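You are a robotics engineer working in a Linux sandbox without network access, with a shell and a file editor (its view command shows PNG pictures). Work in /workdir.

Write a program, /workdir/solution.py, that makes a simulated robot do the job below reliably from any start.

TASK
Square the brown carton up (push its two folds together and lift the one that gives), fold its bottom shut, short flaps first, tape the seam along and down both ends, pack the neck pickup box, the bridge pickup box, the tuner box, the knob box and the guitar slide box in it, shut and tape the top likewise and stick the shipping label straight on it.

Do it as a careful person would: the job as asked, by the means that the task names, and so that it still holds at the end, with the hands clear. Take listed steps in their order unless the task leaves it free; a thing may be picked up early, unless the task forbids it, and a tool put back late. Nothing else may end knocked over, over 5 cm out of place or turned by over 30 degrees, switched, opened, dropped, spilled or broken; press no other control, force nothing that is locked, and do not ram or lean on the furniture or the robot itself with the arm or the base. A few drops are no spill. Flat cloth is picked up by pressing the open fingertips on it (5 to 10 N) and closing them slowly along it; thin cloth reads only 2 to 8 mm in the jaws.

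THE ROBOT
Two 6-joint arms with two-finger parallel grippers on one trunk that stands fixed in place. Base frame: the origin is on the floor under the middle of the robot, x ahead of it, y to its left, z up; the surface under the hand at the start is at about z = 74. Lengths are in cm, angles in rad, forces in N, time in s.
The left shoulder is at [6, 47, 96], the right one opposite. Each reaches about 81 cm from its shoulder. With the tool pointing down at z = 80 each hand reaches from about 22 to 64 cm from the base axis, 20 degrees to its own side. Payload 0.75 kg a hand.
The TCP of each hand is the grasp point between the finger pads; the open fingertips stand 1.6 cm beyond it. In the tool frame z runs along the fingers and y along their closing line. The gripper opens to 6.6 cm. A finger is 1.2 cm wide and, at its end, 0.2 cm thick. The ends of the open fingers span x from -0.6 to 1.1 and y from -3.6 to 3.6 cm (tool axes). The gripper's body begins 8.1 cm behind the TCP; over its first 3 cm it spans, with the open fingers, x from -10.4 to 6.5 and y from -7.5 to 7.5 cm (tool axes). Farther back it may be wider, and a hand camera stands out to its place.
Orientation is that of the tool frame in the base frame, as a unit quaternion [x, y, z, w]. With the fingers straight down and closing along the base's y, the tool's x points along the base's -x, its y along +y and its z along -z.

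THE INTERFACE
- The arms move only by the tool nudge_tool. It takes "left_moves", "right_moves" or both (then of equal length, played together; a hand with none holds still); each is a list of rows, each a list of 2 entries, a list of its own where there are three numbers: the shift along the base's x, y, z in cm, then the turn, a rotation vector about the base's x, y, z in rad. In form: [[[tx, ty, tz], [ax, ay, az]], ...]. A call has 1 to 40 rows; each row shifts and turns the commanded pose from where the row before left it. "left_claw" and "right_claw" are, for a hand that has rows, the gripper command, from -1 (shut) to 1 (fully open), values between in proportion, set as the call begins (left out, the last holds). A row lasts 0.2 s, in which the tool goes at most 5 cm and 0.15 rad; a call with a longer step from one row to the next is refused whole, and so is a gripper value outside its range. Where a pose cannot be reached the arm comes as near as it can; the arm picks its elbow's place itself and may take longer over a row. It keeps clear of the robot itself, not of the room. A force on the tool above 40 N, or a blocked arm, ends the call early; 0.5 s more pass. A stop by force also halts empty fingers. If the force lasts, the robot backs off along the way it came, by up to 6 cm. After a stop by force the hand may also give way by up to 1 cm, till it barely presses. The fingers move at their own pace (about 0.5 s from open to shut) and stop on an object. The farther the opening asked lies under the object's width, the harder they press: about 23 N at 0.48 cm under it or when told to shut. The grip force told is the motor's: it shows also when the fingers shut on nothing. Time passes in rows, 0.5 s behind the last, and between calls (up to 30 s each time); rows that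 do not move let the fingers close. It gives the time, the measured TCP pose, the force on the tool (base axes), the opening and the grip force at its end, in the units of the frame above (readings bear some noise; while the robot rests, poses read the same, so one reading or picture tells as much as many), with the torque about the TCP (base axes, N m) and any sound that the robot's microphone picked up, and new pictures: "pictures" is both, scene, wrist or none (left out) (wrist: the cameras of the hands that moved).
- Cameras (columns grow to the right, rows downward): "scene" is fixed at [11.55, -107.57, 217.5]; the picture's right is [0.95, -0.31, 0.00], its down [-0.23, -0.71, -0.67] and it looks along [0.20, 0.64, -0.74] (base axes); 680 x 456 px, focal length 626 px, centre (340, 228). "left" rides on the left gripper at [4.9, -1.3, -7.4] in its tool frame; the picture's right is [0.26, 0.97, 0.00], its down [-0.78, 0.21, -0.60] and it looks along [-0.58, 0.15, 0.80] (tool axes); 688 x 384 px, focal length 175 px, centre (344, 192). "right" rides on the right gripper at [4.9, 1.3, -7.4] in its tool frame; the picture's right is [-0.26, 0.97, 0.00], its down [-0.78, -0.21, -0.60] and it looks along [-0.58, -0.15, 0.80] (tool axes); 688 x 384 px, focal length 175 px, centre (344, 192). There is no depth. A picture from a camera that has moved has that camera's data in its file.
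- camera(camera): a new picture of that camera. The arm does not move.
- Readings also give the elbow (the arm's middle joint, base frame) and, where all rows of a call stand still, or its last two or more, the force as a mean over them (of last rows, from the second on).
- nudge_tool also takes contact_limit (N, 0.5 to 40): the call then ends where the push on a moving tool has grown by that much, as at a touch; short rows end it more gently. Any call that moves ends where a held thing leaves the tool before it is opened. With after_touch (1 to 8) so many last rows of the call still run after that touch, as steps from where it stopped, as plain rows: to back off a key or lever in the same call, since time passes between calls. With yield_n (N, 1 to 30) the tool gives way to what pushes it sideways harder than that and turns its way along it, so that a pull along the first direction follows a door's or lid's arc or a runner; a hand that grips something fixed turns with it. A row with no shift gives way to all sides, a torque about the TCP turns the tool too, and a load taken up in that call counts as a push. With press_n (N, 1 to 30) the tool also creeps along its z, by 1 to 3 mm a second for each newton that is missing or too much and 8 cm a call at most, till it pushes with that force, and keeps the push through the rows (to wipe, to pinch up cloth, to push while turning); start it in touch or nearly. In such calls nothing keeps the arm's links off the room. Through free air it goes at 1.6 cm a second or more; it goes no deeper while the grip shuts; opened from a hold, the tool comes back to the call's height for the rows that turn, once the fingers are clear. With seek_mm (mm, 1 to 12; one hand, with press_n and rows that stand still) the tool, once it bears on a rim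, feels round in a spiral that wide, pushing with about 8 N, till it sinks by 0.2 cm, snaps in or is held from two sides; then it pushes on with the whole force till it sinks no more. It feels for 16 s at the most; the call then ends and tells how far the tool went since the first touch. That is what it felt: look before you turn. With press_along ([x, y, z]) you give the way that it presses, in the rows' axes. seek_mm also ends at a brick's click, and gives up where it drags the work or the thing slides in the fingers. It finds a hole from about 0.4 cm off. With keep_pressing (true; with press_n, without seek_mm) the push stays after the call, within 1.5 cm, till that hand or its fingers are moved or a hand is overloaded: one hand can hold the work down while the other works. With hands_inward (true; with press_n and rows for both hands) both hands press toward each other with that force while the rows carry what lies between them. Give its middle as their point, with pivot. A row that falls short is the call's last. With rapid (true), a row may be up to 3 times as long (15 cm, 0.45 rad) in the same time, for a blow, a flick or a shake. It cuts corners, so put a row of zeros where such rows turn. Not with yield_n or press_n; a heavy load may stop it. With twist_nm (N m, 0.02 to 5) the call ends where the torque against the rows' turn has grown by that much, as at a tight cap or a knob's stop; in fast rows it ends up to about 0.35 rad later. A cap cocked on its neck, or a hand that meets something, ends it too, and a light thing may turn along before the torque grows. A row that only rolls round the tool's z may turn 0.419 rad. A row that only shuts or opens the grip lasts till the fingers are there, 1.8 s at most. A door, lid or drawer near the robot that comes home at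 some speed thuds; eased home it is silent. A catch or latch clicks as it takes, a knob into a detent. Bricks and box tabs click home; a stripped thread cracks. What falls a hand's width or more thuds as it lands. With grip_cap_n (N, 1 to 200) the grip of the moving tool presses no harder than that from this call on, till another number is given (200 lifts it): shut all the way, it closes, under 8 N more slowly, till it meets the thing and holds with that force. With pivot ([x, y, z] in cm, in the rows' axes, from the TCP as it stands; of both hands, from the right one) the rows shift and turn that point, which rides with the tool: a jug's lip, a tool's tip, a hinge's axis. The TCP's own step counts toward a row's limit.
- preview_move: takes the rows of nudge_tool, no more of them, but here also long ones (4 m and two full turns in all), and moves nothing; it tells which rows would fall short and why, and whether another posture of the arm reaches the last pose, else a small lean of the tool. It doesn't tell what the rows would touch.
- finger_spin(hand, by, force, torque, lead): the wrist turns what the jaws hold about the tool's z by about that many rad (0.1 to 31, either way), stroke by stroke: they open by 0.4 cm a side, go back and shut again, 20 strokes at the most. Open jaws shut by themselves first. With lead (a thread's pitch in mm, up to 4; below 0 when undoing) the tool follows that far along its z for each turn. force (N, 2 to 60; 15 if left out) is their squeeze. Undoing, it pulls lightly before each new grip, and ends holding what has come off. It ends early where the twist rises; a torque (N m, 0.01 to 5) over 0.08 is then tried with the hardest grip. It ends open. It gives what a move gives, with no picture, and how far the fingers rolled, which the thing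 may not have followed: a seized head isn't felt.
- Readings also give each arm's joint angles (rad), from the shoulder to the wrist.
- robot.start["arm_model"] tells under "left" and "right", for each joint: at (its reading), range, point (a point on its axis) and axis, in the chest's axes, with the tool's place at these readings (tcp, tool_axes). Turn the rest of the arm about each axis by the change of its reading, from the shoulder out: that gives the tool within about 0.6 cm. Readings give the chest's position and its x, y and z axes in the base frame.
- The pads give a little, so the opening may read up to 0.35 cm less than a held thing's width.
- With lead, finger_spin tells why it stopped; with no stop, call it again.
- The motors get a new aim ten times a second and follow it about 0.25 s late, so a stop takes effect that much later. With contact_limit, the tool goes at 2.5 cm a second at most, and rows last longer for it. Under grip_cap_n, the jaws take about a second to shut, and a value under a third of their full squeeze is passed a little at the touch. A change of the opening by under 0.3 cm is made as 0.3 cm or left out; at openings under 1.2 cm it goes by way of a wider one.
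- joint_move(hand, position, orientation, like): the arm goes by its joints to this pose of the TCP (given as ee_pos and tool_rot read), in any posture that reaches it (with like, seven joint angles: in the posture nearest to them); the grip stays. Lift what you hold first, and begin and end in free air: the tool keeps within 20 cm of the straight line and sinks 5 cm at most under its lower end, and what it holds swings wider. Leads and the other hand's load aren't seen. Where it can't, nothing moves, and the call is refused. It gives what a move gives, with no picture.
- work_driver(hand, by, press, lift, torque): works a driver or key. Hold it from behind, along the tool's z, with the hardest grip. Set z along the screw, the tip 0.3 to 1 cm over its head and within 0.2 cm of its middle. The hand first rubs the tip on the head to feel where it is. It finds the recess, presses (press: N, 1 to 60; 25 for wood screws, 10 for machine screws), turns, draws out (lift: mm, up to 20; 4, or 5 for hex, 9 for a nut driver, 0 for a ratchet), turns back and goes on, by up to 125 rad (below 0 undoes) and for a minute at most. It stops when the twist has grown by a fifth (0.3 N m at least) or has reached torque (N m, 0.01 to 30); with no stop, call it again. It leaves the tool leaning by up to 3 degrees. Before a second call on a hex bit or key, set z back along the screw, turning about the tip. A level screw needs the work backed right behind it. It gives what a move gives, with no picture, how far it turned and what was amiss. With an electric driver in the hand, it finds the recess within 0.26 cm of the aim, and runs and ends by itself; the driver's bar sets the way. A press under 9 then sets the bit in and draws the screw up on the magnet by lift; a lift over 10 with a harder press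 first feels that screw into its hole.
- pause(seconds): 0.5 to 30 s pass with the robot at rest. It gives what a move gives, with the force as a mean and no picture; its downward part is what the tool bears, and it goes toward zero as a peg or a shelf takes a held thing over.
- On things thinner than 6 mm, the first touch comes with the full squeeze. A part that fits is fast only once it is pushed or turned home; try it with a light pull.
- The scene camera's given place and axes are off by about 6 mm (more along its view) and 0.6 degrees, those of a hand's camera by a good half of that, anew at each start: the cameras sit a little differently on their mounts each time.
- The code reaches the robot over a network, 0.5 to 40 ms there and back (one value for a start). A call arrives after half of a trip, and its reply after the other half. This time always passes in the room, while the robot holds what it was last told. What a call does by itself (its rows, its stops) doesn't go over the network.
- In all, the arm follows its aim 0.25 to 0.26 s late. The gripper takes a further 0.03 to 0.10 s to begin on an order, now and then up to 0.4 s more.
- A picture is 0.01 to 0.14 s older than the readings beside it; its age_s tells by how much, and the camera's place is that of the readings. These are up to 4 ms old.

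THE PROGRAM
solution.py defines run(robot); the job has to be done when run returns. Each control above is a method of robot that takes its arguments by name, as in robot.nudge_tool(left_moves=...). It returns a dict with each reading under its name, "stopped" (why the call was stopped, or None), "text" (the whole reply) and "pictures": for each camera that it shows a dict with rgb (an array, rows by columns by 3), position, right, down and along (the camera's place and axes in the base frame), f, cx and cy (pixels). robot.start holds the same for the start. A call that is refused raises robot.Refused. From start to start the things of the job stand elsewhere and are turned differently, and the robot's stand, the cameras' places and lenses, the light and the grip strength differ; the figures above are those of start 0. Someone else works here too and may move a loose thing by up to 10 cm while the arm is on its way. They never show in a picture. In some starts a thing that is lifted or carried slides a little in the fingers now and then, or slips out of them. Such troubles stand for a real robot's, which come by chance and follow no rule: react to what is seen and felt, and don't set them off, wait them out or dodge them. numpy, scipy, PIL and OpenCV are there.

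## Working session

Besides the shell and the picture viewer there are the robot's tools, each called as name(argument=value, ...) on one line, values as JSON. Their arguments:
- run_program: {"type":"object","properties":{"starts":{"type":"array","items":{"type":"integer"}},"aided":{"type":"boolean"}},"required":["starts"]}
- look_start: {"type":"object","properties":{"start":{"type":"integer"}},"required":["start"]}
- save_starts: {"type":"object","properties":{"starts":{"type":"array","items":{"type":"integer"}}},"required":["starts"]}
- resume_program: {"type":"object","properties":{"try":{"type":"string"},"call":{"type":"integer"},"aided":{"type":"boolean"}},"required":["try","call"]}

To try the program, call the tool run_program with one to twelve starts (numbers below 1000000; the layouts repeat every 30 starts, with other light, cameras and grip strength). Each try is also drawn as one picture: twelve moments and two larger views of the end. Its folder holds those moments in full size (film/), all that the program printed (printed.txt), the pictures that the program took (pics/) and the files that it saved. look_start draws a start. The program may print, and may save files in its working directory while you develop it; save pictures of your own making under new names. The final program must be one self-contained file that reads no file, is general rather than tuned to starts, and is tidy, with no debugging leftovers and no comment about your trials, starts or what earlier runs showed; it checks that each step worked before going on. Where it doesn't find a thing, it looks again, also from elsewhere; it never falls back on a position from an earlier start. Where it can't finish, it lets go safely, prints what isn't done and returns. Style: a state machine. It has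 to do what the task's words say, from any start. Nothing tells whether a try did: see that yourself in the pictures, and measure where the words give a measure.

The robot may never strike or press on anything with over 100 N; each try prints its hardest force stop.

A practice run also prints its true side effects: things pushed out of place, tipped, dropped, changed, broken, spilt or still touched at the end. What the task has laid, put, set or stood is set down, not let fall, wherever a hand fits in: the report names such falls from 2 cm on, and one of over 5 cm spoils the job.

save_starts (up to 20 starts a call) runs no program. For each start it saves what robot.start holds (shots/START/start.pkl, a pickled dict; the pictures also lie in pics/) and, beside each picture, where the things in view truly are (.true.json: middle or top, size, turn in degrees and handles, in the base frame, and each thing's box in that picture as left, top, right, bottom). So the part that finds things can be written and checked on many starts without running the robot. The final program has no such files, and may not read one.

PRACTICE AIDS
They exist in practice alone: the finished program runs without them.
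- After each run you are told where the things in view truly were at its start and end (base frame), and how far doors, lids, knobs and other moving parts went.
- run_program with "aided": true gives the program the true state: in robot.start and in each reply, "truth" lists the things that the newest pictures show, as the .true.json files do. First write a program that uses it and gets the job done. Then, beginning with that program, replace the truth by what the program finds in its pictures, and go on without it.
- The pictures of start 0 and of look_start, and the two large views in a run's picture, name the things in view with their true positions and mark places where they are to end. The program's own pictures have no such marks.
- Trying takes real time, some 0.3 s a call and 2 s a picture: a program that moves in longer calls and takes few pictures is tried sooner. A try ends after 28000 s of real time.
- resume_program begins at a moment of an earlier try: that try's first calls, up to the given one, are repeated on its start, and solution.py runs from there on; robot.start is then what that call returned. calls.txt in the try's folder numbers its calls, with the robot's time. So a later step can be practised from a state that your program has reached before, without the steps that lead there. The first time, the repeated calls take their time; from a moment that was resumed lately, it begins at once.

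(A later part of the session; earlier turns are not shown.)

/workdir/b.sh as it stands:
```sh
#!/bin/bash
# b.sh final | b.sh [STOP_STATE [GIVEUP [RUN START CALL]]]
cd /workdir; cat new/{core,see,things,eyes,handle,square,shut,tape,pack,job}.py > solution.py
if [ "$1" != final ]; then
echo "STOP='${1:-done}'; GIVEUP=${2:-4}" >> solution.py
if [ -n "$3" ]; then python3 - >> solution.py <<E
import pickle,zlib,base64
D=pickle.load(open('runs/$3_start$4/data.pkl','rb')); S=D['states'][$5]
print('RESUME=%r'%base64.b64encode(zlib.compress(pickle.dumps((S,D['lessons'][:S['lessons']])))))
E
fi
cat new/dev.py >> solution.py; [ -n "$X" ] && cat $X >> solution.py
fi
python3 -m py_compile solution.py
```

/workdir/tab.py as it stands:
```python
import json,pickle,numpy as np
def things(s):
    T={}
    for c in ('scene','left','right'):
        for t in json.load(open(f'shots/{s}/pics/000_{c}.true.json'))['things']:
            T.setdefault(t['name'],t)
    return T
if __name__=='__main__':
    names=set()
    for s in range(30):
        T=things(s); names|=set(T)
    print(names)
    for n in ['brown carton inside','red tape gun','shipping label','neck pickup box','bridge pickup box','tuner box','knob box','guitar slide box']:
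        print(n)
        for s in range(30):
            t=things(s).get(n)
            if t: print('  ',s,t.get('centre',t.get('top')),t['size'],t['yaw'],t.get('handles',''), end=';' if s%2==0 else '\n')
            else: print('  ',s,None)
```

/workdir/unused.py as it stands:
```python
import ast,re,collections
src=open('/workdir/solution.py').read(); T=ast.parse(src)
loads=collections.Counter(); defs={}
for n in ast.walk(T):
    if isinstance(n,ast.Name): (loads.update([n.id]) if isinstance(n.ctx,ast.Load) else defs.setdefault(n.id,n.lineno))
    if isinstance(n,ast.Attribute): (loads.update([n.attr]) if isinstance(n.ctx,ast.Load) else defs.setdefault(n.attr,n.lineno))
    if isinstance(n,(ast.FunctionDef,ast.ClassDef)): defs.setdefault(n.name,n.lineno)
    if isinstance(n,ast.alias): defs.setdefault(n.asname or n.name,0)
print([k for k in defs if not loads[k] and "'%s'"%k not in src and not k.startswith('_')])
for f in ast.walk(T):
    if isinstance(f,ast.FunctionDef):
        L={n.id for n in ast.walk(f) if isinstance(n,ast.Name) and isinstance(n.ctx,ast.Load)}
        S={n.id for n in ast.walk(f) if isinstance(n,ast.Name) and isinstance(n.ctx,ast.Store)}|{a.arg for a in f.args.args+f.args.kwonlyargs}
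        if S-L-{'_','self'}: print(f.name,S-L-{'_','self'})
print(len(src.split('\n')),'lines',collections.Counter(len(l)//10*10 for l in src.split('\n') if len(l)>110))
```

```bash
cd /workdir && cat new/job.py && cat new/shut.py
```

```text
# ---------------------------------------------------------------- the state machine

class Job(Packing):
    """Each state does one step, checks it and gives the next state; a step that fails is let go of and tried again."""
    STATES = ('survey', 'park_gun', 'clear_bench', 'bring_to_bench', 'square_up', 'stand_carton', 'fold_bottom', 'tape_bottom',
              'turn_over', 'open_top', 'pack_boxes', 'fold_top', 'tape_top', 'put_label', 'return_gun', 'done')
    TRIES = 6

    def __init__(self, robot):
        super().__init__(robot)
        self.state, self.failures = self.STATES[0], Counter()

    def work(self):
        while self.state != 'done':
            try:
                self.state = getattr(self, self.state)() or self.STATES[self.STATES.index(self.state) + 1]
            except (Failed, self.robot.Refused, np.linalg.LinAlgError, cv2.error) as why:
                print('%s: %s' % (self.state, why))
                self.failures[self.state] += 1
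                self.let_go(why)
                if self.failures[self.state] == self.TRIES:
                    print('Not done:', ', '.join(self.STATES[self.STATES.index(self.state):-1]))
                    return

    def let_go(self, why):
        """Sets down what is held, and takes the hands up and away."""
        for arm in self.arm.values():
            arm.reset()
        if isinstance(why, Slipped):
            self.load = None
        by_hand = [partial(step, h) for step in (self.leave_carton, self.rest) for h in HANDS]
        for step in [self.unload, self.unload, self.lower, self.withdraw] + by_hand:
            with suppress(Failed, self.robot.Refused):
                step()

    def unload(self):
        if self.load:
            self.load[1]()

    def lower(self):
        """Lets a load that could not be put in its place down on what is under it."""
        (hand, _), self.load, height = self.load or (None, None), None, np.inf
        while hand and self.arm[hand].pose.p[2] < height - 1:
            height = self.arm[hand].pose.p[2]
            self.press(hand, 5, rows=25)

    def withdraw(self):
        self.grip(**{h: min(6.6, arm.width + 1.5) for h, arm in self.arm.items() if not (self.nipped and arm is self.left)})
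        self.move(**{h: back_off(arm.goal, 4) if arm.goal.R[2, 2] > -.77 else arm.raised(arm.goal, arm.goal.p[2] + 4)
                     for h, arm in self.arm.items()}, step=1)

    def leave_carton(self, hand):
        """Backs a hand off along its fingers until they are clear of the flaps, however these stand."""
        if self.carton:
            ways = [back_off(self.arm[hand].goal, by) for by in range(16)]
            flaps = [(self.carton.frame, np.add((WIDE, LONG, DEEP), 2 * FLAP))]
            self.move(**{hand: next((pose for pose in ways if clearance([pose(TIP)], flaps) > 2), ways[-1])}, step=1.5)

    def survey(self):
        self.travel(95, **VANTAGES[0], left_claw=1, right_claw=1)
        views = self.look('right')
        self.rest('right')
        views += self.look('scene', 'left')
        for thing in [self.flat, self.gun, self.label] + self.items:
            if not self.pick_out(thing, views):
                self.find(thing, *HANDS)
        self.see_wall()

    def park_gun(self):
        self.move_gun(PARK)

    def clear_bench(self):
        for item in self.items * 2:
            inner, hands = {'left': 19, 'right': 32}[item.hand], self.fold_points(self.fold_place())
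            if (item.corners(item.pose)[:, 1] * SIDE[item.hand]).min() < inner or clearance(hands, item.boxes()) < .6:
                self.move_aside(item, inner + 5, hands)

    def bring_to_bench(self):
        if self.failures['bring_to_bench']:
            for thing in [self.flat] + self.items:
                self.find(thing, *HANDS)
            self.rest()
            self.clear_bench()
        shift, turn = self.find(self.flat, *HANDS).gap(BENCH)
        if shift > 2 or turn > .09:
            if clearance(self.fold_points(self.fold_place()), self.label.boxes()) < .3:
                self.push_flat()
            self.carry_flat()
        shift, turn = self.flat.pose.gap(BENCH)
        if shift > 2.5 or turn > .11:
            raise Failed('the flat carton did not come to the bench')

    def square_up(self):
        if self.failures['square_up']:
            if self.see_tube(3, 25, 50, 75, 90) > 80:
                return
            if self.flat.angle < 10 and self.flat.pose.gap(BENCH)[0] > 3:
                return 'bring_to_bench'
        self.pin_flat((.56, .66, .46)[self.failures['square_up'] % 3])
        if not self.lift_fold():
            raise Failed('the fold did not give')

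    def stand_carton(self):
        if not self.carton:
            self.stand_up()
        self.find_carton()

    def fold_bottom(self):
        self.fold_flaps(107, 3.6)

    def fold_flaps(self, deepest, low):
        again = self.failures[self.state]
        if again:
            self.see_flaps()
            if self.displaced(MIDDLE, 4.5):
                self.shift(MIDDLE)
                self.rest()
                self.see_flaps()
        loose = self.carton.upper[:2].min() < 72
        if loose:
            if again and self.carton.upper[2:].max() > -5:
                self.splay_longs(35)
            if self.carton.upper[2:].min() < -25:
                self.gather()
            self.fold_shorts(deepest)
            self.pinch_near(low)
        self.fold_far(pinching=loose)
        self.fold_near()
        if self.carton.upper[:2].min() < 72 or self.carton.upper[2:].min() < 30:
            raise Failed('the flaps are not folded in')

    def displaced(self, spot, by):
        """Whether the carton stands more than so many cm, or the like in its turn, off a spot."""
        shift, turn = self.carton.frame.gap(spot + UP * (self.carton.frame.p[2] - TABLE))
        return max(shift, 20 * turn) > by

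    def tape_bottom(self):
        self.find_carton(survey=self.failures[self.state] > 0)
        if not self.taped:
            if self.displaced(STATION, 3.5):
                self.shift(STATION)
            self.tape_seam()
        self.taped = False
        if min(self.tape_cover()) < .8:
            raise Failed('the tape does not cover the seam and both ends')

    def turn_over(self):
        if self.failures['turn_over']:
            self.to_ends()
            self.see_stance()
        if self.carton.on_skirt or self.carton.tilt:
            self.flip(MIDDLE + (-1, 0, 0))
        elif self.displaced(MIDDLE, 4):
            self.shift(MIDDLE)

    def open_top(self):
        self.splay_shorts()
        self.splay_longs(100)
        if self.carton.upper.max() > -15:
            raise Failed('the flaps do not stay open')
        self.rest()

    def pack_boxes(self):
        for item in self.items:
            if item.pose:
                other = HANDS[item.hand == 'left']
                if self.arm[other].goal.gap(REST[other])[0] > 5:
                    self.rest(other)
                self.pack(item)
                self.failures[self.state] = 0
        self.rest('right')

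    def fold_top(self):
        self.fold_flaps(103, 3.9)

    def tape_top(self):
        self.tape_bottom()

    def put_label(self):
        if not self.nipped and not (self.failures['put_label'] and self.see_label() is not None):
            clear = level_pose(42, np.clip(self.gun_home.p[1] + 25, -2, 12), 20)
            self.find_carton()
            if self.displaced(clear, 3.5):
                self.shift(clear)
            self.rest('right')
            self.peel_label()
        if self.nipped:
            self.stick_label()
        label = self.see_label()
        if label is None:
            raise Failed('the label is not on the carton')
        if abs(label[2]) > 8:
            print('Not done well: the label lies %.0f degrees askew' % abs(label[2]))
        self.rest()

    def return_gun(self):
        self.move_gun(self.gun_home)


def run(robot):
    Job(robot).work()


# ---------------------------------------------------------------- folding the flaps

def on_short(hand, angle, r=6., off=.5):
    """A point just outside the short flap on a hand's side when it is folded by `angle`."""
    s = SIDE[hand]
    return vec(0, s * 11.15, 4.7) + Rx(s * angle) @ vec(0, s * off, r)


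def on_long(side, angle, y, r=6., off=.5):
    """A point just outside the near (-1) or far (1) long flap when it is folded by `angle`."""
    return vec(side * 8.15, y, 5.05) + Ry(-side * angle) @ vec(side * off, 0, r)


def from_end(hand, y, z, tilt=42):
    """A hand that points in from its end of the carton, with its fingertips over the seam."""
    return place((0, SIDE[hand] * y, z), tool(-90 * SIDE[hand], tilt))


def prod(hand, angle):
    """A hand on its short flap, which it follows without sliding."""
    point = on_short(hand, angle, np.interp(angle, (60, 110), (5.6, 4.7)), .2)
    return place(point, tool(-90 * SIDE[hand], np.interp(angle, (0, 70), (60, 42))))


def fork(y, z, lean=0., gap=4., x=-6.1):
    """The left hand astride the near long flap, its inner fingertip at (x, y, z) over the short flap."""
    return place((x, y, z), Ry(lean) @ tool(-90, 42), (.25, gap / 2, 1.6))


class Folding(Squaring):
    def to_ends(self):
        self.rest(at={h: self.carton.frame @ from_end(h, 19, 16) for h in HANDS})

    def find_carton(self, **how):
        """Looks for the upright carton from where the free hands are; failing that from other places, and then from its ends."""
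        for vantage in [None] + VANTAGES:
            if vantage:
                self.rest(at=vantage)
            with suppress(Failed):
                box = self.see_carton(**how)
                if not vantage:
                    return box
                break
        self.to_ends()
        return self.see_carton(**how)

    def fold_shorts(self, deepest):
        """Folds both short flaps in, and leaves the right hand holding its flap down."""
        box = self.find_carton()
        first = min(self.carton.upper[:2]) - 22
        above = {h: box @ (prod(h, first) + (0, SIDE[h] * 2.5, 4)) for h in HANDS}
        self.travel(92, **above, left_claw=claw(4), right_claw=claw(4))
        self.move(**{h: box @ prod(h, first) for h in HANDS})
        box = self.see_carton()
        self.move(**{h: [box @ prod(h, a) for a in np.linspace(first, deepest, 10)] for h in HANDS}, step=.8, free=False)
        self.move(left=[box @ from_end('left', 7.5, 9), box @ from_end('left', 14, 9.5)], step=1.5)
        self.move(left=box @ fork(14, 9, 0, 6.6), right=box @ from_end('right', 7.4, 4.1, 46),
                  left_claw=1, right_claw=-1, free=False)

    def pinch_near(self, low):
        """Folds the left short flap down again and draws the near long flap in, so that it keeps both short ones down."""
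        longs = self.carton.upper[2:]
        box = self.see_carton(flaps=(56, 95, *longs), loaded=['right'])
        forks = lambda *steps: [box @ fork(*step) for step in steps]
        self.reach(left=forks((14, 9, 0, 6.6)))
        self.move(left=forks((7.3, 8.5, 0, 6.6), (7.3, low, 0, 6.6)), step=.9, free=False)
        self.move(left=forks((7.3, low)), step=.7, free=False, left_claw=claw(4))
        self.move(left=forks((7.3, low, 15, 3), (7.3, low, 28, 3)), turn=.06, free=False, left_claw=claw(3))
        self.move(left=forks((7.6, 4.2, 38, 1.4, -6.3), (8.2, 4.9, 50, 1.4, -6.3)),
                  turn=.05, step=.6, free=False, left_claw=claw(1.4))
        self.grip(left=0)
        self.press('left', 12, keep=True, rows=5)
        self.move(right=[box @ from_end('right', 7, 8), box @ from_end('right', 12, 16)], step=1.5)
        self.see_carton('scene', 'right', flaps=(90, 86, 50, longs[1]))

    def on_far(self, angle, off=.5, r=7., out=0):
        """The right hand on the far long flap: at its middle, or with `out` at its end."""
        point = on_long(1, angle, -min(1.5, angle / 20) - 5.8 * out, r, off)
        return self.carton.frame @ place(point, tool(75 + 15 * out, 46 + 3 * out))

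    def fold_far(self, pinching):
        """Folds the far long flap and holds it down; the left hand makes room and leaves, if it is `pinching` the near one."""
        self.move(right=[self.on_far(0, 4.5) + shift for shift in ((-3, -9, 5), (0, -5, 3), (0, -2, -1))], right_claw=-1)
        self.move(right=[self.on_far(a) for a in (0, 15, 30, 45, 57)], step=.6, free=False)
        if pinching:
            leaning, back = self.left.pose, rot(self.carton.frame.R[:, 1] * np.radians(-30))
            self.move(left=place(leaning(TIP) + UP * .5, back @ leaning.R), turn=.06, free=False)
            self.see_carton(flaps=(88, 87, 20, 52), loaded=HANDS)
        self.move(right=[self.on_far(a, r=5.5, out=1) for a in (58, 76, 92)], step=.7, free=False)
        self.press('right', 11, keep=True, rows=6)
        box = self.carton.frame
        if pinching:
            self.grip(left=1.4, wait=5)
            out = self.left.goal + box.R @ vec(.8, 0, 2.2)
            self.move(left=out, step=.8)
            self.move(left=[back_off(out, 2), back_off(out, 2) + box.R[:, 1] * 6], step=.8, left_claw=claw(4))
        if self.see_carton(flaps=(90, 90, self.carton.upper[2], 90), loaded=['right']).gap(box)[0] > 3:
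            raise Failed('the carton has slid under the hands')

    def fold_near(self):
        """Folds the near long flap too, and lets both go."""
        near = lambda angle, off=.5, r=6.8: self.carton.frame @ place(on_long(-1, angle, 3, r, off), tool(-90, 44))
        self.move(left=[near(0, 2.5) + self.carton.frame.R[:, 1] * 12, near(0, 2.5)], left_claw=-1)
        self.move(left=[near(a) for a in (10, 25, 45)] + [near(a, r=6.5) for a in (60, 78, 96)], step=.6, free=False)
        self.press('left', 6, rows=5)
        self.move(left=[near(70), near(40), near(40) + vec(0, 12, 3)],
                  right=[self.on_far(70, out=1), self.on_far(40, out=1), self.on_far(40, out=1) + vec(0, -7, 3)])
        self.see_carton(flaps=(88, 88, 49, 49), survey=True)

    def see_flaps(self):
        """Looks at the upper flaps from both ends."""
        self.find_carton(survey=True)
        self.to_ends()
        self.see_carton(survey=True)

    def splay_shorts(self):
        """Bends the upper short flaps outward, so that they stay out of the way."""
        short = lambda h, a, up=0: self.carton.frame @ place(on_short(h, a, 6, -.6) + (-1.5, 0, up), tool(0, 5))
        for h in HANDS:
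            self.swing(h, short(h, 0, 6) + self.carton.frame.R[:, 1] * SIDE[h] * 3, 1, **{h + '_claw': -1})
        self.see_carton()
        self.reach(**{h: [short(h, 14, 5), short(h, 14)] for h in HANDS})
        self.move(**{h: [short(h, a) for a in (0, -20, -40, -60, -85)] for h in HANDS}, step=.8, free=False)
        self.move(**{h: [short(h, -50, 1), short(h, -20, 5)] for h in HANDS}, step=1.5)
        self.see_carton(flaps=(-35, -35, *self.carton.upper[2:]))

    def splay_longs(self, by):
        """Bends the upper long flaps outward by so many degrees; they spring about half way back."""
        box, first = self.carton.frame, max(0, *self.carton.upper[2:]) + 12
        ways = {'left': (-1, tool(-90, 42)), 'right': (1, tool(75, 46))}
        last = {'left': -by, 'right': -by * 1.08}

        def long(hand, angle, up=0):
            (side, fingers), y = ways[hand], -.8 * (hand == 'right') * (angle < -10)
            return box @ place(on_long(side, angle, y, 6.3, -.6) + UP * up, fingers)
        self.reach(**{h: [long(h, first, 6), long(h, first)] for h in HANDS}, left_claw=-1, right_claw=-1)
        self.move(**{h: [long(h, a) for a in np.linspace(first, last[h], 7)] for h in HANDS}, step=.8, free=False)
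        self.move(**{h: [long(h, -.6 * by, 1), long(h, -.4 * by, 7)] for h in HANDS}, step=1.5)
        self.see_carton(flaps=(*self.carton.upper[:2], -.45 * by, -.45 * by), survey=True)

    def gather(self):
        """Brings the splayed long flaps back nearly upright."""
        box = self.find_carton()

        def under(x, y, z):
            far = place((x + np.interp(x, (9, 15), (.8, 0)), y, z), tool(np.interp(x, (9, 15), (78, 66)), 44))
            return {'left': box @ place((-x, max(y, -7), z), tool(-90, 30)), 'right': box @ far}
        both = lambda *steps: {h: [under(*step)[h] for step in steps] for h in HANDS}
        self.travel(92, **under(17, -12, 12.5), left_claw=-1, right_claw=-1)
        self.move(**both((17, -12, 8.3)))
        self.move(**both((15, -8.5, 8.3), (11.5, -7, 10), (8.2, -6, 11)), step=.8, free=False)
        self.move(**both((13, -6.5, 11), (13, -6.5, 15)), step=1.5)
        self.to_ends()
        self.carton.upper[2:] = -15


# ---------------------------------------------------------------- carrying the carton

def clasp(hand, out, z, lean=16):
    """A hand whose pads' ends bear on an end wall, in the carton's frame."""
    return place((0, SIDE[hand] * (LONG / 2 + out), z), tool(-90 * SIDE[hand], 90 - lean))


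class Carrying(Folding):
    def squeeze(self, hand):
        """How far a hand aims into its end wall: less where the carton is stiff, and least for the stretched left arm."""
        return 1.8 if self.carton.on_skirt or self.carton.tilt else 1.05 - .45 * SIDE[hand]

    def close_in(self, hold, left_width):
        """Clasps the carton; `hold(hand, out)` is the pose of a hand that far off its end wall, in the carton's frame."""
        for h in HANDS:
            opening = {h + '_claw': claw(left_width if h == 'left' else 6.6)}
            self.swing(h, self.carton.frame @ hold(h, 2.5) + UP * 7, -SIDE[h], **opening)
        self.move(**{h: self.carton.frame @ hold(h, 2.5) for h in HANDS})
        box = self.see_carton()
        self.reach(**{h: box @ hold(h, 1.5) for h in HANDS})
        self.move(**{h: box @ hold(h, -self.squeeze(h)) for h in HANDS}, step=.5, free=False)
        return box

    def open_out(self):
        box = self.carton.frame
        self.move(**{h: self.arm[h].goal + box.R[:, 1] * SIDE[h] * 3.8 + UP * .5 for h in HANDS}, step=.6)
        box = self.see_carton()
        self.move(**{h: box @ clasp(h, 4, 15) for h in HANDS})

    def shift(self, to):
        """Carries the carton to another place."""
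        lift, rest, z = (2.5, 0, 2) if self.carton.on_skirt else (1.2, .8, 3.3)
        both = lambda *frames: {h: [f @ clasp(h, -self.squeeze(h), z) for f in frames] for h in HANDS}
        start = self.close_in(lambda hand, out: clasp(hand, out, z), 6.6)
        end = to + UP * (start.p[2] - TABLE)
        self.move(**both(start + UP * lift), step=.6, free=False)
        self.move(**both(*[start.toward(end, t) + UP * lift for t in np.linspace(0, 1, 6)]), step=1, turn=.06, free=False)
        self.move(**both(end + UP * rest), step=.5, free=False)
        self.carton.frame = end
        self.open_out()

    def see_lag(self, frame):
        """By how many degrees the carton lags behind the hands, which would have it stand on its bottom in this frame."""
        guesses = [Carton(frame, (0, 0, 0, 0), (90, 90, 90, 90), lag).figures() for lag in (0, 20, 45, 70)]
        fit = self.best_fit(Carton.shape, guesses, np.r_[1.5, 1, 3, 1, np.zeros(9), 9], self.look(loaded=HANDS), .22)
        return fit.figures[-1] if fit else None

    def flip(self, to):
        """Turns the carton about its length and sets it down on its taped bottom.

        The left fingertips are the pivot. The right hand is set askew against its arm's give, so that both fingers bear.
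        """
        def hold(hand, out, angle):
            turn = Ry(180 - angle)
            if hand == 'left':
                return clasp(hand, out, -1, np.interp(angle, (0, 180), (9, 20))) + turn @ vec(0, 0, 2.4)
            square = Pose(R=Ry(192 - angle)) @ clasp(hand, out, 0, np.interp(angle, (0, 95, 180), (-16, -6, 16)))
            return amended(square, np.r_[turn @ vec(0, 0, 1.3), 0, 0, 6.5 * (out < 0)])

        def carry(*steps, **how):
            poses = {h: [f @ hold(h, -self.squeeze(h) - angle / 400, angle) for f, angle in steps] for h in HANDS}
            self.move(**poses, free=False, **how)
            if np.linalg.norm(self.left.pose(TIP) - self.right.pose(TIP)) < LONG - 1.8:
                raise Failed('the carton has slipped from between the hands')
        first, high = (0, .4) if self.carton.on_skirt else (90, 2)
        start, end = self.close_in(lambda hand, out: hold(hand, out, first) + UP * high, 0), to + UP * (ON_BOTTOM - .6)
        a, b = (frame + UP * (TABLE + 18 - frame.p[2]) for frame in (start, end))
        carry((a, first), step=.8)
        carry(*[(a.toward(b, t), first) for t in np.linspace(0, 1, 6)], step=1.2, turn=.06)
        carry(*[(b, angle) for angle in range(first, 181, 15)], turn=.07)
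        lag = self.see_lag(b)
        turned = 180 + np.clip(lag or 0, 0, 30)
        carry((b, turned), turn=.07)
        carry((end + UP * 2.5, turned), step=1)
        self.carton = Carton(to + UP * ON_BOTTOM, (0, 0, 0, 0), (90, 90, 90, 90))
        carry((end, turned), step=.4)
        if lag is None or lag > 35:
            raise Failed('the carton was not seen to turn with the hands')
        self.open_out()
```

```bash
cd /workdir && ./b.sh done 3 && timeout 500 python3 mock.py 0 | tail -5; ./b.sh final && python3 unused.py; awk 'length>130' solution.py; cp -r new new_147; cp solution.py solution_147.py; grep -n -i "start [0-9]\|trial\|debug\|run [0-9]\|truth" solution.py
```

```text
mock: limit right ['let_go:1944', 'rest:1062'] [ 51.1 -28.2  96.6] [0.1 1.  0.7 1.1 2.2 1.3]
mock: limit right ['to_ends:1468', 'rest:1062'] [ 52.9 -32.9 104.8] [ 0.1  0.8  0.5  0.7  2.2 -1.9]
mock: limit right ['flip:1658', 'close_in:1609'] [ 52.9 -32.7 103.9] [ 0.1  0.8  0.5  0.7  2.2 -1.7]
END turn_over {'square_up': 1, 'turn_over': 2}
mock ok 199 calls 470 s
[]
2112 lines Counter({110: 82, 120: 60, 130: 4})
```

run_program(starts=[124,125,126,127,128,129,130,131,132,133,134,135], aided=false)

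```text
start 124: the program ran to its end; ended at 1040 s after 641 calls; force stops 0; side effects: none; picture: runs/147_start124/film.png
truly, at the start (base frame, cm): neck pickup box middle [36.3, 36.4, 75.8], turned -94.0 degrees; brown carton inside top [41.3, 17.6, 82.3], turned -92.0 degrees; bridge pickup box middle [49.0, 35.6, 75.8], turned -70.0 degrees; tuner box middle [37.3, 49.1, 75.7], turned -41.0 degrees; knob box middle [48.6, 50.3, 75.3], turned 107.0 degrees; guitar slide box middle [44.3, -43.6, 75.5], turned -165.0 degrees; shipping label middle [62.4, 34.3, 81.5], turned -52.0 degrees; brown carton back bottom flap middle [36.2, 1.8, 75.1], turned to 0.0 degrees (shut 90.0, open 0.0); brown carton back wall middle [45.3, 1.5, 75.1], turned to 178.0 degrees (shut 90.0, open 0.0); brown carton front bottom flap middle [36.6, 17.7, 74.2], turned to 0.0 degrees (shut 90.0, open 0.0); brown carton left bottom flap middle [37.1, 20.7, 74.8], turned to 0.0 degrees (shut 90.0, open 0.0); brown carton left wall middle [45.8, 20.5, 74.8], turned to 2.0 degrees (shut 90.0, open 0.0); brown carton back top flap middle [54.4, 1.3, 75.1], turned to 0.0 degrees (shut 90.0, open 0.0); brown carton front top flap middle [54.9, 17.3, 74.2], turned to 0.0 degrees (shut 90.0, open 0.0); brown carton left top flap middle [54.6, 20.3, 74.8], turned to 0.0 degrees (shut 90.0, open 0.0); red tape gun middle [51.3, -24.5, 76.9], turned 4.0 degrees
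truly, at the end (base frame, cm): shipping label middle [38.1, -0.5, 84.5], turned -159.0 degrees; brown carton left wall middle [37.5, 10.3, 79.2], turned to 89.8 degrees (shut 90.0, open 0.0); brown carton left top flap middle [39.2, 6.6, 83.9], turned to 89.8 degrees (shut 90.0, open 0.0); label feeder middle [64.5, 35.9, 77.7], turned -52.0 degrees; brown carton front top flap middle [45.7, 1.7, 84.3], turned to 90.1 degrees (shut 90.0, open 0.0); brown carton back top flap middle [38.1, -1.6, 84.3], turned to 90.0 degrees (shut 90.0, open 0.0)
truly, parts that move: brown carton back bottom flap turns from 90 (shut) to 0 (open) degrees: 0 at the start, 0 to 90.3 on the way, 90 at the end; brown carton back wall turns from 90 (shut) to 0 (open) degrees: 178 at the start, 45 to 178 on the way, 90.2 at the end; brown carton front bottom flap turns from 90 (shut) to 0 (open) degrees: 0 at the start, -0.1 to 90.3 on the way, 90 at the end; brown carton left bottom flap turns from 90 (shut) to 0 (open) degrees: 0 at the start, -24.2 to 104.8 on the way, 89.7 at the end; brown carton left wall turns from 90 (shut) to 0 (open) degrees: 2 at the start, 2 to 90.7 on the way, 89.8 at the end; brown carton back top flap turns from 90 (shut) to 0 (open) degrees: 0 at the start, -91.5 to 90.3 on the way, 90 at the end; brown carton front top flap turns from 90 (shut) to 0 (open) degrees: 0 at the start, -98.6 to 90.3 on the way, 90.1 at the end; brown carton left top flap turns from 90 (shut) to 0 (open) degrees: 0 at the start, -77.8 to 105.8 on the way, 89.8 at the end

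start 125: the program ran to its end; ended at 1071 s after 653 calls; force stops 0; side effects: none; picture: runs/147_start125/film.png
truly, at the start (base frame, cm): neck pickup box middle [38.1, 36.4, 75.8], turned -72.0 degrees; brown carton inside top [42.2, 14.9, 82.3], turned -108.0 degrees; bridge pickup box middle [48.9, 39.0, 75.8], turned 15.0 degrees; tuner box middle [35.6, 50.1, 75.7], turned 31.0 degrees; knob box middle [48.1, 55.2, 75.3], turned 46.0 degrees; guitar slide box middle [53.3, -31.3, 75.5], turned -47.0 degrees; shipping label middle [62.7, 45.6, 81.5], turned -87.0 degrees; brown carton back bottom flap middle [32.9, 1.1, 75.1], turned to 0.0 degrees (shut 90.0, open 0.0); brown carton right bottom flap middle [32.4, -1.9, 74.5], turned to -0.0 degrees (shut 90.0, open 0.0); brown carton back wall middle [41.6, -1.7, 75.1], turned to 178.0 degrees (shut 90.0, open 0.0); brown carton front bottom flap middle [37.8, 16.3, 74.2], turned to 0.0 degrees (shut 90.0, open 0.0); brown carton right wall middle [40.7, -4.5, 74.5], turned to 2.0 degrees (shut 90.0, open 0.0); brown carton left bottom flap middle [39.1, 19.1, 74.8], turned to 0.0 degrees (shut 90.0, open 0.0); brown carton left wall middle [47.4, 16.5, 74.8], turned to 2.0 degrees (shut 90.0, open 0.0); brown carton back top flap middle [50.4, -4.4, 75.1], turned to 0.0 degrees (shut 90.0, open 0.0); brown carton right top flap middle [49.1, -7.2, 74.5], turned to -0.0 degrees (shut 90.0, open 0.0)
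truly, at the end (base frame, cm): brown carton middle [50.4, 11.0, 79.2], turned -69.0 degrees; shipping label middle [39.8, 7.2, 84.5], turned -161.0 degrees; brown carton left top flap middle [40.2, 14.8, 83.9], turned to 89.8 degrees (shut 90.0, open 0.0); brown carton left wall middle [38.8, 18.6, 79.2], turned to 89.9 degrees (shut 90.0, open 0.0); brown carton front top flap middle [46.6, 9.6, 84.3], turned to 90.1 degrees (shut 90.0, open 0.0); brown carton back top flap middle [38.9, 6.7, 84.3], turned to 90.0 degrees (shut 90.0, open 0.0); brown carton back wall middle [35.1, 5.2, 79.2], turned to 90.1 degrees (shut 90.0, open 0.0); brown carton right top flap middle [45.2, 1.5, 83.9], turned to 89.8 degrees (shut 90.0, open 0.0); label feeder middle [65.3, 45.8, 77.7], turned -87.0 degrees
truly, parts that move: brown carton back bottom flap turns from 90 (shut) to 0 (open) degrees: 0 at the start, 0 to 90.3 on the way, 90 at the end; brown carton right bottom flap turns from 90 (shut) to 0 (open) degrees: -0 at the start, -20.7 to 106.3 on the way, 89.7 at the end; brown carton back wall turns from 90 (shut) to 0 (open) degrees: 178 at the start, 45 to 178 on the way, 90.1 at the end; brown carton front bottom flap turns from 90 (shut) to 0 (open) degrees: 0 at the start, -0.1 to 90.3 on the way, 90 at the end; brown carton right wall turns from 90 (shut) to 0 (open) degrees: 2 at the start, 2 to 135 on the way, 89.9 at the end; brown carton left bottom flap turns from 90 (shut) to 0 (open) degrees: 0 at the start, -23.4 to 107 on the way, 89.7 at the end; brown carton left wall turns from 90 (shut) to 0 (open) degrees: 2 at the start, 2 to 91.9 on the way, 89.9 at the end; brown carton back top flap turns from 90 (shut) to 0 (open) degrees: 0 at the start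, -90.2 to 90.3 on the way, 90 at the end

start 126: the program ran to its end; ended at 1053 s after 654 calls; force stops 0; side effects: none; picture: runs/147_start126/film.png
truly, at the start (base frame, cm): neck pickup box middle [37.1, 64.0, 75.8], turned -155.0 degrees; brown carton inside top [45.8, 27.2, 82.3], turned -110.0 degrees; bridge pickup box middle [42.1, 54.1, 75.8], turned -170.0 degrees; tuner box middle [29.5, 49.9, 75.7], turned 92.0 degrees; knob box middle [47.5, 62.1, 75.3], turned 158.0 degrees; guitar slide box middle [41.9, -28.6, 75.5], turned 86.0 degrees; shipping label middle [54.3, 48.0, 81.5], turned -90.0 degrees; brown carton right bottom flap middle [35.3, 10.8, 74.5], turned to -0.0 degrees (shut 90.0, open 0.0); brown carton back bottom flap middle [36.0, 13.8, 75.1], turned to 0.0 degrees (shut 90.0, open 0.0); brown carton right wall middle [43.5, 7.8, 74.5], turned to 2.0 degrees (shut 90.0, open 0.0); brown carton back wall middle [44.5, 10.7, 75.1], turned to 178.0 degrees (shut 90.0, open 0.0); brown carton left bottom flap middle [42.8, 31.5, 74.8], turned to 0.0 degrees (shut 90.0, open 0.0); brown carton right top flap middle [51.7, 4.9, 74.5], turned to -0.0 degrees (shut 90.0, open 0.0); brown carton back top flap middle [53.1, 7.6, 75.1], turned to 0.0 degrees (shut 90.0, open 0.0); brown carton front bottom flap middle [41.4, 28.8, 74.2], turned to 0.0 degrees (shut 90.0, open 0.0); label feeder middle [56.9, 48.0, 77.7], turned -90.0 degrees
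truly, at the end (base frame, cm): shipping label middle [40.5, 9.7, 84.5], turned -163.0 degrees; brown carton left top flap middle [41.9, 17.4, 83.9], turned to 89.8 degrees (shut 90.0, open 0.0); brown carton left wall middle [40.7, 21.3, 79.2], turned to 89.9 degrees (shut 90.0, open 0.0); brown carton front top flap middle [48.0, 11.8, 84.3], turned to 90.0 degrees (shut 90.0, open 0.0); brown carton back top flap middle [40.1, 9.4, 84.3], turned to 90.0 degrees (shut 90.0, open 0.0); label feeder middle [56.9, 48.0, 77.7], turned -90.0 degrees; brown carton back wall middle [36.3, 8.1, 79.2], turned to 90.1 degrees (shut 90.0, open 0.0); brown carton right top flap middle [46.2, 3.8, 83.9], turned to 89.8 degrees (shut 90.0, open 0.0); brown carton right wall middle [47.4, -0.1, 79.2], turned to 89.9 degrees (shut 90.0, open 0.0)
truly, parts that move: brown carton right bottom flap turns from 90 (shut) to 0 (open) degrees: -0 at the start, -23.8 to 106.4 on the way, 89.7 at the end; brown carton back bottom flap turns from 90 (shut) to 0 (open) degrees: 0 at the start, -1.5 to 90.3 on the way, 89.9 at the end; brown carton right wall turns from 90 (shut) to 0 (open) degrees: 2 at the start, 2 to 135 on the way, 89.9 at the end; brown carton back wall turns from 90 (shut) to 0 (open) degrees: 178 at the start, 45 to 178 on the way, 90.1 at the end; brown carton left bottom flap turns from 90 (shut) to 0 (open) degrees: 0 at the start, -20.1 to 107.5 on the way, 89.7 at the end; brown carton right top flap turns from 90 (shut) to 0 (open) degrees: -0 at the start, -72.5 to 100.5 on the way, 89.8 at the end; brown carton back top flap turns from 90 (shut) to 0 (open) degrees: 0 at the start, -92 to 90.3 on the way, 90 at the end; brown carton front bottom flap turns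 from 90 (shut) to 0 (open) degrees: 0 at the start, -1.4 to 90.3 on the way, 90 at the end

start 127: the program ran to its end; ended at 1096 s after 661 calls; force stops 0; side effects: none; picture: runs/147_start127/film.png
truly, at the start (base frame, cm): neck pickup box middle [34.3, 33.8, 75.8], turned -113.0 degrees; brown carton inside top [44.3, 14.0, 82.3], turned -90.0 degrees; bridge pickup box middle [49.5, 39.4, 75.8], turned 130.0 degrees; tuner box middle [37.9, 51.3, 75.7], turned 65.0 degrees; knob box middle [52.6, 52.6, 75.3], turned -135.0 degrees; guitar slide box middle [56.0, -43.1, 75.5], turned 74.0 degrees; shipping label middle [59.3, 38.0, 81.5], turned -90.0 degrees; brown carton back bottom flap middle [39.7, -2.0, 75.1], turned to 0.0 degrees (shut 90.0, open 0.0); brown carton front bottom flap middle [39.7, 14.0, 74.2], turned to 0.0 degrees (shut 90.0, open 0.0); brown carton left bottom flap middle [40.1, 17.0, 74.8], turned to 0.0 degrees (shut 90.0, open 0.0); brown carton back wall middle [48.8, -2.0, 75.1], turned to 178.0 degrees (shut 90.0, open 0.0); brown carton left wall middle [48.8, 17.0, 74.8], turned to 2.0 degrees (shut 90.0, open 0.0); brown carton back top flap middle [57.9, -2.0, 75.1], turned to 0.0 degrees (shut 90.0, open 0.0); label feeder middle [61.9, 38.0, 77.7], turned -90.0 degrees; brown carton front top flap middle [57.9, 14.0, 74.2], turned to 0.0 degrees (shut 90.0, open 0.0); brown carton left top flap middle [57.5, 17.0, 74.8], turned to 0.0 degrees (shut 90.0, open 0.0)
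truly, at the end (base frame, cm): brown carton middle [50.2, 3.2, 79.2], turned -69.0 degrees; shipping label middle [39.5, -0.8, 84.5], turned -160.0 degrees; brown carton left wall middle [38.6, 10.8, 79.2], turned to 89.9 degrees (shut 90.0, open 0.0); brown carton left top flap middle [40.0, 7.0, 83.9], turned to 89.8 degrees (shut 90.0, open 0.0); label feeder middle [61.9, 38.0, 77.7], turned -90.0 degrees; brown carton front top flap middle [46.4, 1.8, 84.3], turned to 90.1 degrees (shut 90.0, open 0.0); brown carton back top flap middle [38.7, -1.1, 84.3], turned to 90.0 degrees (shut 90.0, open 0.0)
truly, parts that move: brown carton back bottom flap turns from 90 (shut) to 0 (open) degrees: 0 at the start, 0 to 90.3 on the way, 90 at the end; brown carton front bottom flap turns from 90 (shut) to 0 (open) degrees: 0 at the start, -0.1 to 90.3 on the way, 90 at the end; brown carton left bottom flap turns from 90 (shut) to 0 (open) degrees: 0 at the start, -23.2 to 105.3 on the way, 89.7 at the end; brown carton back wall turns from 90 (shut) to 0 (open) degrees: 178 at the start, 45 to 178 on the way, 90.1 at the end; brown carton left wall turns from 90 (shut) to 0 (open) degrees: 2 at the start, 2 to 90.7 on the way, 89.9 at the end; brown carton back top flap turns from 90 (shut) to 0 (open) degrees: 0 at the start, -88.7 to 90.3 on the way, 90 at the end; brown carton front top flap turns from 90 (shut) to 0 (open) degrees: 0 at the start, -96.5 to 90.3 on the way, 90.1 at the end; brown carton left top flap turns from 90 (shut) to 0 (open) degrees: 0 at the start, -71.6 to 104.7 on the way, 89.8 at the end
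fold_bottom: the flaps are not folded in

start 128: the program ran to its end; ended at 1202 s after 733 calls; force stops 0; side effects: none; picture: runs/147_start128/film.png
truly, at the start (base frame, cm): brown carton middle [33.1, 14.1, 74.2], turned -93.0 degrees; neck pickup box middle [30.2, 41.0, 75.8], turned -123.0 degrees; brown carton inside top [28.6, 14.3, 82.3], turned -93.0 degrees; bridge pickup box middle [41.4, 40.6, 75.8], turned -59.0 degrees; tuner box middle [31.3, 54.5, 75.7], turned 59.0 degrees; knob box middle [42.5, 60.3, 75.3], turned 175.0 degrees; guitar slide box middle [43.2, -33.6, 75.5], turned -19.0 degrees; shipping label middle [51.9, 43.7, 81.5], turned -75.0 degrees; brown carton back wall middle [32.2, -1.9, 75.1], turned to 178.0 degrees (shut 90.0, open 0.0); brown carton back bottom flap middle [23.1, -1.4, 75.1], turned to 0.0 degrees (shut 90.0, open 0.0); brown carton back top flap middle [41.3, -2.4, 75.1], turned to 0.0 degrees (shut 90.0, open 0.0); brown carton front bottom flap middle [23.9, 14.6, 74.2], turned to 0.0 degrees (shut 90.0, open 0.0); brown carton left wall middle [33.2, 17.1, 74.8], turned to 2.0 degrees (shut 90.0, open 0.0); brown carton left bottom flap middle [24.5, 17.5, 74.8], turned to 0.0 degrees (shut 90.0, open 0.0); brown carton front top flap middle [42.2, 13.6, 74.2], turned to 0.0 degrees (shut 90.0, open 0.0); brown carton left top flap middle [41.9, 16.6, 74.8], turned to 0.0 degrees (shut 90.0, open 0.0)
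truly, at the end (base frame, cm): brown carton middle [47.8, -3.8, 79.2], turned -93.0 degrees; neck pickup box middle [40.7, -11.0, 76.5], turned 177.0 degrees; shipping label middle [51.9, 43.7, 81.5], turned -75.0 degrees; label feeder middle [54.4, 44.3, 77.7], turned -75.0 degrees; red tape gun middle [52.3, -63.2, 76.9], turned -50.0 degrees; brown carton left wall middle [40.1, 8.0, 79.2], turned to 91.7 degrees (shut 90.0, open 0.0); brown carton left top flap middle [39.8, 4.0, 84.0], turned to 88.6 degrees (shut 90.0, open 0.0); brown carton back top flap middle [34.6, -2.7, 86.8], turned to 51.5 degrees (shut 90.0, open 0.0)
truly, parts that move: brown carton back wall turns from 90 (shut) to 0 (open) degrees: 178 at the start, 45 to 178 on the way, 88.3 at the end; brown carton back bottom flap turns from 90 (shut) to 0 (open) degrees: 0 at the start, 0 to 90.3 on the way, 90 at the end; brown carton back top flap turns from 90 (shut) to 0 (open) degrees: 0 at the start, -90.9 to 90.3 on the way, 51.5 at the end; brown carton front bottom flap turns from 90 (shut) to 0 (open) degrees: 0 at the start, -0.1 to 90.3 on the way, 90 at the end; brown carton left wall turns from 90 (shut) to 0 (open) degrees: 2 at the start, 2 to 92.3 on the way, 91.7 at the end; brown carton left bottom flap turns from 90 (shut) to 0 (open) degrees: 0 at the start, -22.5 to 107.3 on the way, 89.7 at the end; brown carton front top flap turns from 90 (shut) to 0 (open) degrees: 0 at the start, -100.6 to 1.7 on the way, -49.7 at the end; brown carton left top flap turns from 90 (shut) to 0 (open) degrees: 0 at the start, -74.5 to 112.3 on the way, 88.6 at the end
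tape_bottom: no tape comes off the roll
tape_bottom: the right hand cannot reach [ 47. -20. 104.]
tape_bottom: the right hand cannot reach [ 47. -19. 104.]
pack_boxes: stopped in row 3 (left hand): the held thing left the tool; the commanded pose is now the measured one
fold_top: the flaps are not folded in
fold_top: the flaps are not folded in
fold_top: the flaps are not folded in
fold_top: the flaps are not folded in
fold_top: the flaps are not folded in
fold_top: the flaps are not folded in
Not done: fold_top, tape_top, put_label, return_gun

start 129: the program ran to its end; ended at 1052 s after 634 calls; force stops 0; side effects: none; picture: runs/147_start129/film.png
truly, at the start (base frame, cm): brown carton middle [43.8, 14.0, 74.2], turned -90.0 degrees; neck pickup box middle [50.1, 52.0, 75.8], turned -2.0 degrees; brown carton inside top [39.3, 14.0, 82.3], turned -90.0 degrees; bridge pickup box middle [35.5, 34.9, 75.8], turned 162.0 degrees; tuner box middle [28.7, 44.9, 75.7], turned 91.0 degrees; knob box middle [61.7, 25.6, 75.3], turned -106.0 degrees; guitar slide box middle [45.7, -43.9, 75.5], turned 77.0 degrees; shipping label middle [54.3, 38.0, 81.5], turned -90.0 degrees; label feeder middle [56.9, 38.0, 77.7], turned -90.0 degrees; brown carton back bottom flap middle [34.7, -2.0, 75.1], turned to 0.0 degrees (shut 90.0, open 0.0); brown carton back wall middle [43.8, -2.0, 75.1], turned to 178.0 degrees (shut 90.0, open 0.0); brown carton left bottom flap middle [35.1, 17.0, 74.8], turned to 0.0 degrees (shut 90.0, open 0.0); brown carton front bottom flap middle [34.7, 14.0, 74.2], turned to 0.0 degrees (shut 90.0, open 0.0); brown carton left wall middle [43.8, 17.0, 74.8], turned to 2.0 degrees (shut 90.0, open 0.0); brown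 carton left top flap middle [52.5, 17.0, 74.8], turned to 0.0 degrees (shut 90.0, open 0.0); brown carton back top flap middle [52.9, -2.0, 75.1], turned to 0.0 degrees (shut 90.0, open 0.0)
truly, at the end (base frame, cm): shipping label middle [38.9, 0.0, 84.5], turned -161.0 degrees; label feeder middle [56.9, 38.0, 77.7], turned -90.0 degrees; brown carton left wall middle [38.5, 11.0, 79.2], turned to 89.9 degrees (shut 90.0, open 0.0); brown carton left top flap middle [39.9, 7.1, 83.9], turned to 89.8 degrees (shut 90.0, open 0.0); brown carton front top flap middle [46.2, 1.9, 84.3], turned to 90.1 degrees (shut 90.0, open 0.0); brown carton back top flap middle [38.4, -1.0, 84.3], turned to 90.0 degrees (shut 90.0, open 0.0)
truly, parts that move: brown carton back bottom flap turns from 90 (shut) to 0 (open) degrees: 0 at the start, 0 to 90.3 on the way, 90 at the end; brown carton back wall turns from 90 (shut) to 0 (open) degrees: 178 at the start, 45 to 178 on the way, 90.1 at the end; brown carton left bottom flap turns from 90 (shut) to 0 (open) degrees: 0 at the start, -19.4 to 108.6 on the way, 89.7 at the end; brown carton front bottom flap turns from 90 (shut) to 0 (open) degrees: 0 at the start, -0.1 to 90.3 on the way, 90 at the end; brown carton left wall turns from 90 (shut) to 0 (open) degrees: 2 at the start, 2 to 90.9 on the way, 89.9 at the end; brown carton left top flap turns from 90 (shut) to 0 (open) degrees: 0 at the start, -75.4 to 105.4 on the way, 89.8 at the end; brown carton back top flap turns from 90 (shut) to 0 (open) degrees: 0 at the start, -94.4 to 90.3 on the way, 90 at the end; brown carton right bottom flap turns from 90 (shut) to 0 (open) degrees: -0 at the start, -21.8 to 105.6 on the way, 89.7 at the end

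start 130: the program ran to its end; ended at 1108 s after 678 calls; force stops 1, the hardest at 40 N; side effects: none; picture: runs/147_start130/film.png
truly, at the start (base frame, cm): brown carton middle [43.8, 14.0, 74.2], turned -90.0 degrees; neck pickup box middle [29.9, 37.0, 75.8], turned -114.0 degrees; brown carton inside top [39.3, 14.0, 82.3], turned -90.0 degrees; bridge pickup box middle [61.4, 14.9, 75.8], turned -90.0 degrees; tuner box middle [39.9, 54.3, 75.7], turned 133.0 degrees; knob box middle [29.7, 52.6, 75.3], turned 87.0 degrees; guitar slide box middle [43.3, -41.9, 75.5], turned -77.0 degrees; shipping label middle [54.3, 38.0, 81.5], turned -90.0 degrees; brown carton back bottom flap middle [34.7, -2.0, 75.1], turned to 0.0 degrees (shut 90.0, open 0.0); label feeder middle [56.9, 38.0, 77.7], turned -90.0 degrees; brown carton back wall middle [43.8, -2.0, 75.1], turned to 178.0 degrees (shut 90.0, open 0.0); brown carton front bottom flap middle [34.7, 14.0, 74.2], turned to 0.0 degrees (shut 90.0, open 0.0); brown carton left bottom flap middle [35.0, 17.0, 74.8], turned to 0.0 degrees (shut 90.0, open 0.0); brown carton left wall middle [43.8, 17.0, 74.8], turned to 2.0 degrees (shut 90.0, open 0.0); brown carton back top flap middle [52.9, -2.0, 75.1], turned to 0.0 degrees (shut 90.0, open 0.0); brown carton left top flap middle [52.5, 17.0, 74.8], turned to 0.0 degrees (shut 90.0, open 0.0)
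truly, at the end (base frame, cm): shipping label middle [38.7, -1.1, 84.5], turned -157.0 degrees; label feeder middle [56.9, 38.0, 77.7], turned -90.0 degrees; brown carton left top flap middle [38.9, 6.8, 83.9], turned to 89.8 degrees (shut 90.0, open 0.0); brown carton left wall middle [37.3, 10.5, 79.2], turned to 89.9 degrees (shut 90.0, open 0.0); brown carton front top flap middle [45.5, 1.9, 84.3], turned to 90.1 degrees (shut 90.0, open 0.0); brown carton back top flap middle [38.0, -1.4, 84.3], turned to 90.0 degrees (shut 90.0, open 0.0)
truly, parts that move: brown carton back bottom flap turns from 90 (shut) to 0 (open) degrees: 0 at the start, 0 to 90.3 on the way, 90 at the end; brown carton back wall turns from 90 (shut) to 0 (open) degrees: 178 at the start, 45 to 178 on the way, 90.1 at the end; brown carton front bottom flap turns from 90 (shut) to 0 (open) degrees: 0 at the start, -0.1 to 90.3 on the way, 90 at the end; brown carton left bottom flap turns from 90 (shut) to 0 (open) degrees: 0 at the start, -23.2 to 104.2 on the way, 89.7 at the end; brown carton left wall turns from 90 (shut) to 0 (open) degrees: 2 at the start, 2 to 90.9 on the way, 89.9 at the end; brown carton back top flap turns from 90 (shut) to 0 (open) degrees: 0 at the start, -92 to 90.3 on the way, 90 at the end; brown carton left top flap turns from 90 (shut) to 0 (open) degrees: 0 at the start, -75.3 to 102.5 on the way, 89.8 at the end; brown carton right bottom flap turns from 90 (shut) to 0 (open) degrees: -0 at the start, -21.3 to 104 on the way, 89.7 at the end
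tape_bottom: stopped in row 3 (right hand): the force on the tool passed its limit at 40 N (the readings are from after the stop); the commanded pose is now the measured one
pack_boxes: stopped in row 3 (left hand): the held thing left the tool; the commanded pose is now the measured one

start 131: the program ran to its end; ended at 1078 s after 651 calls; force stops 0; side effects: none; picture: runs/147_start131/film.png
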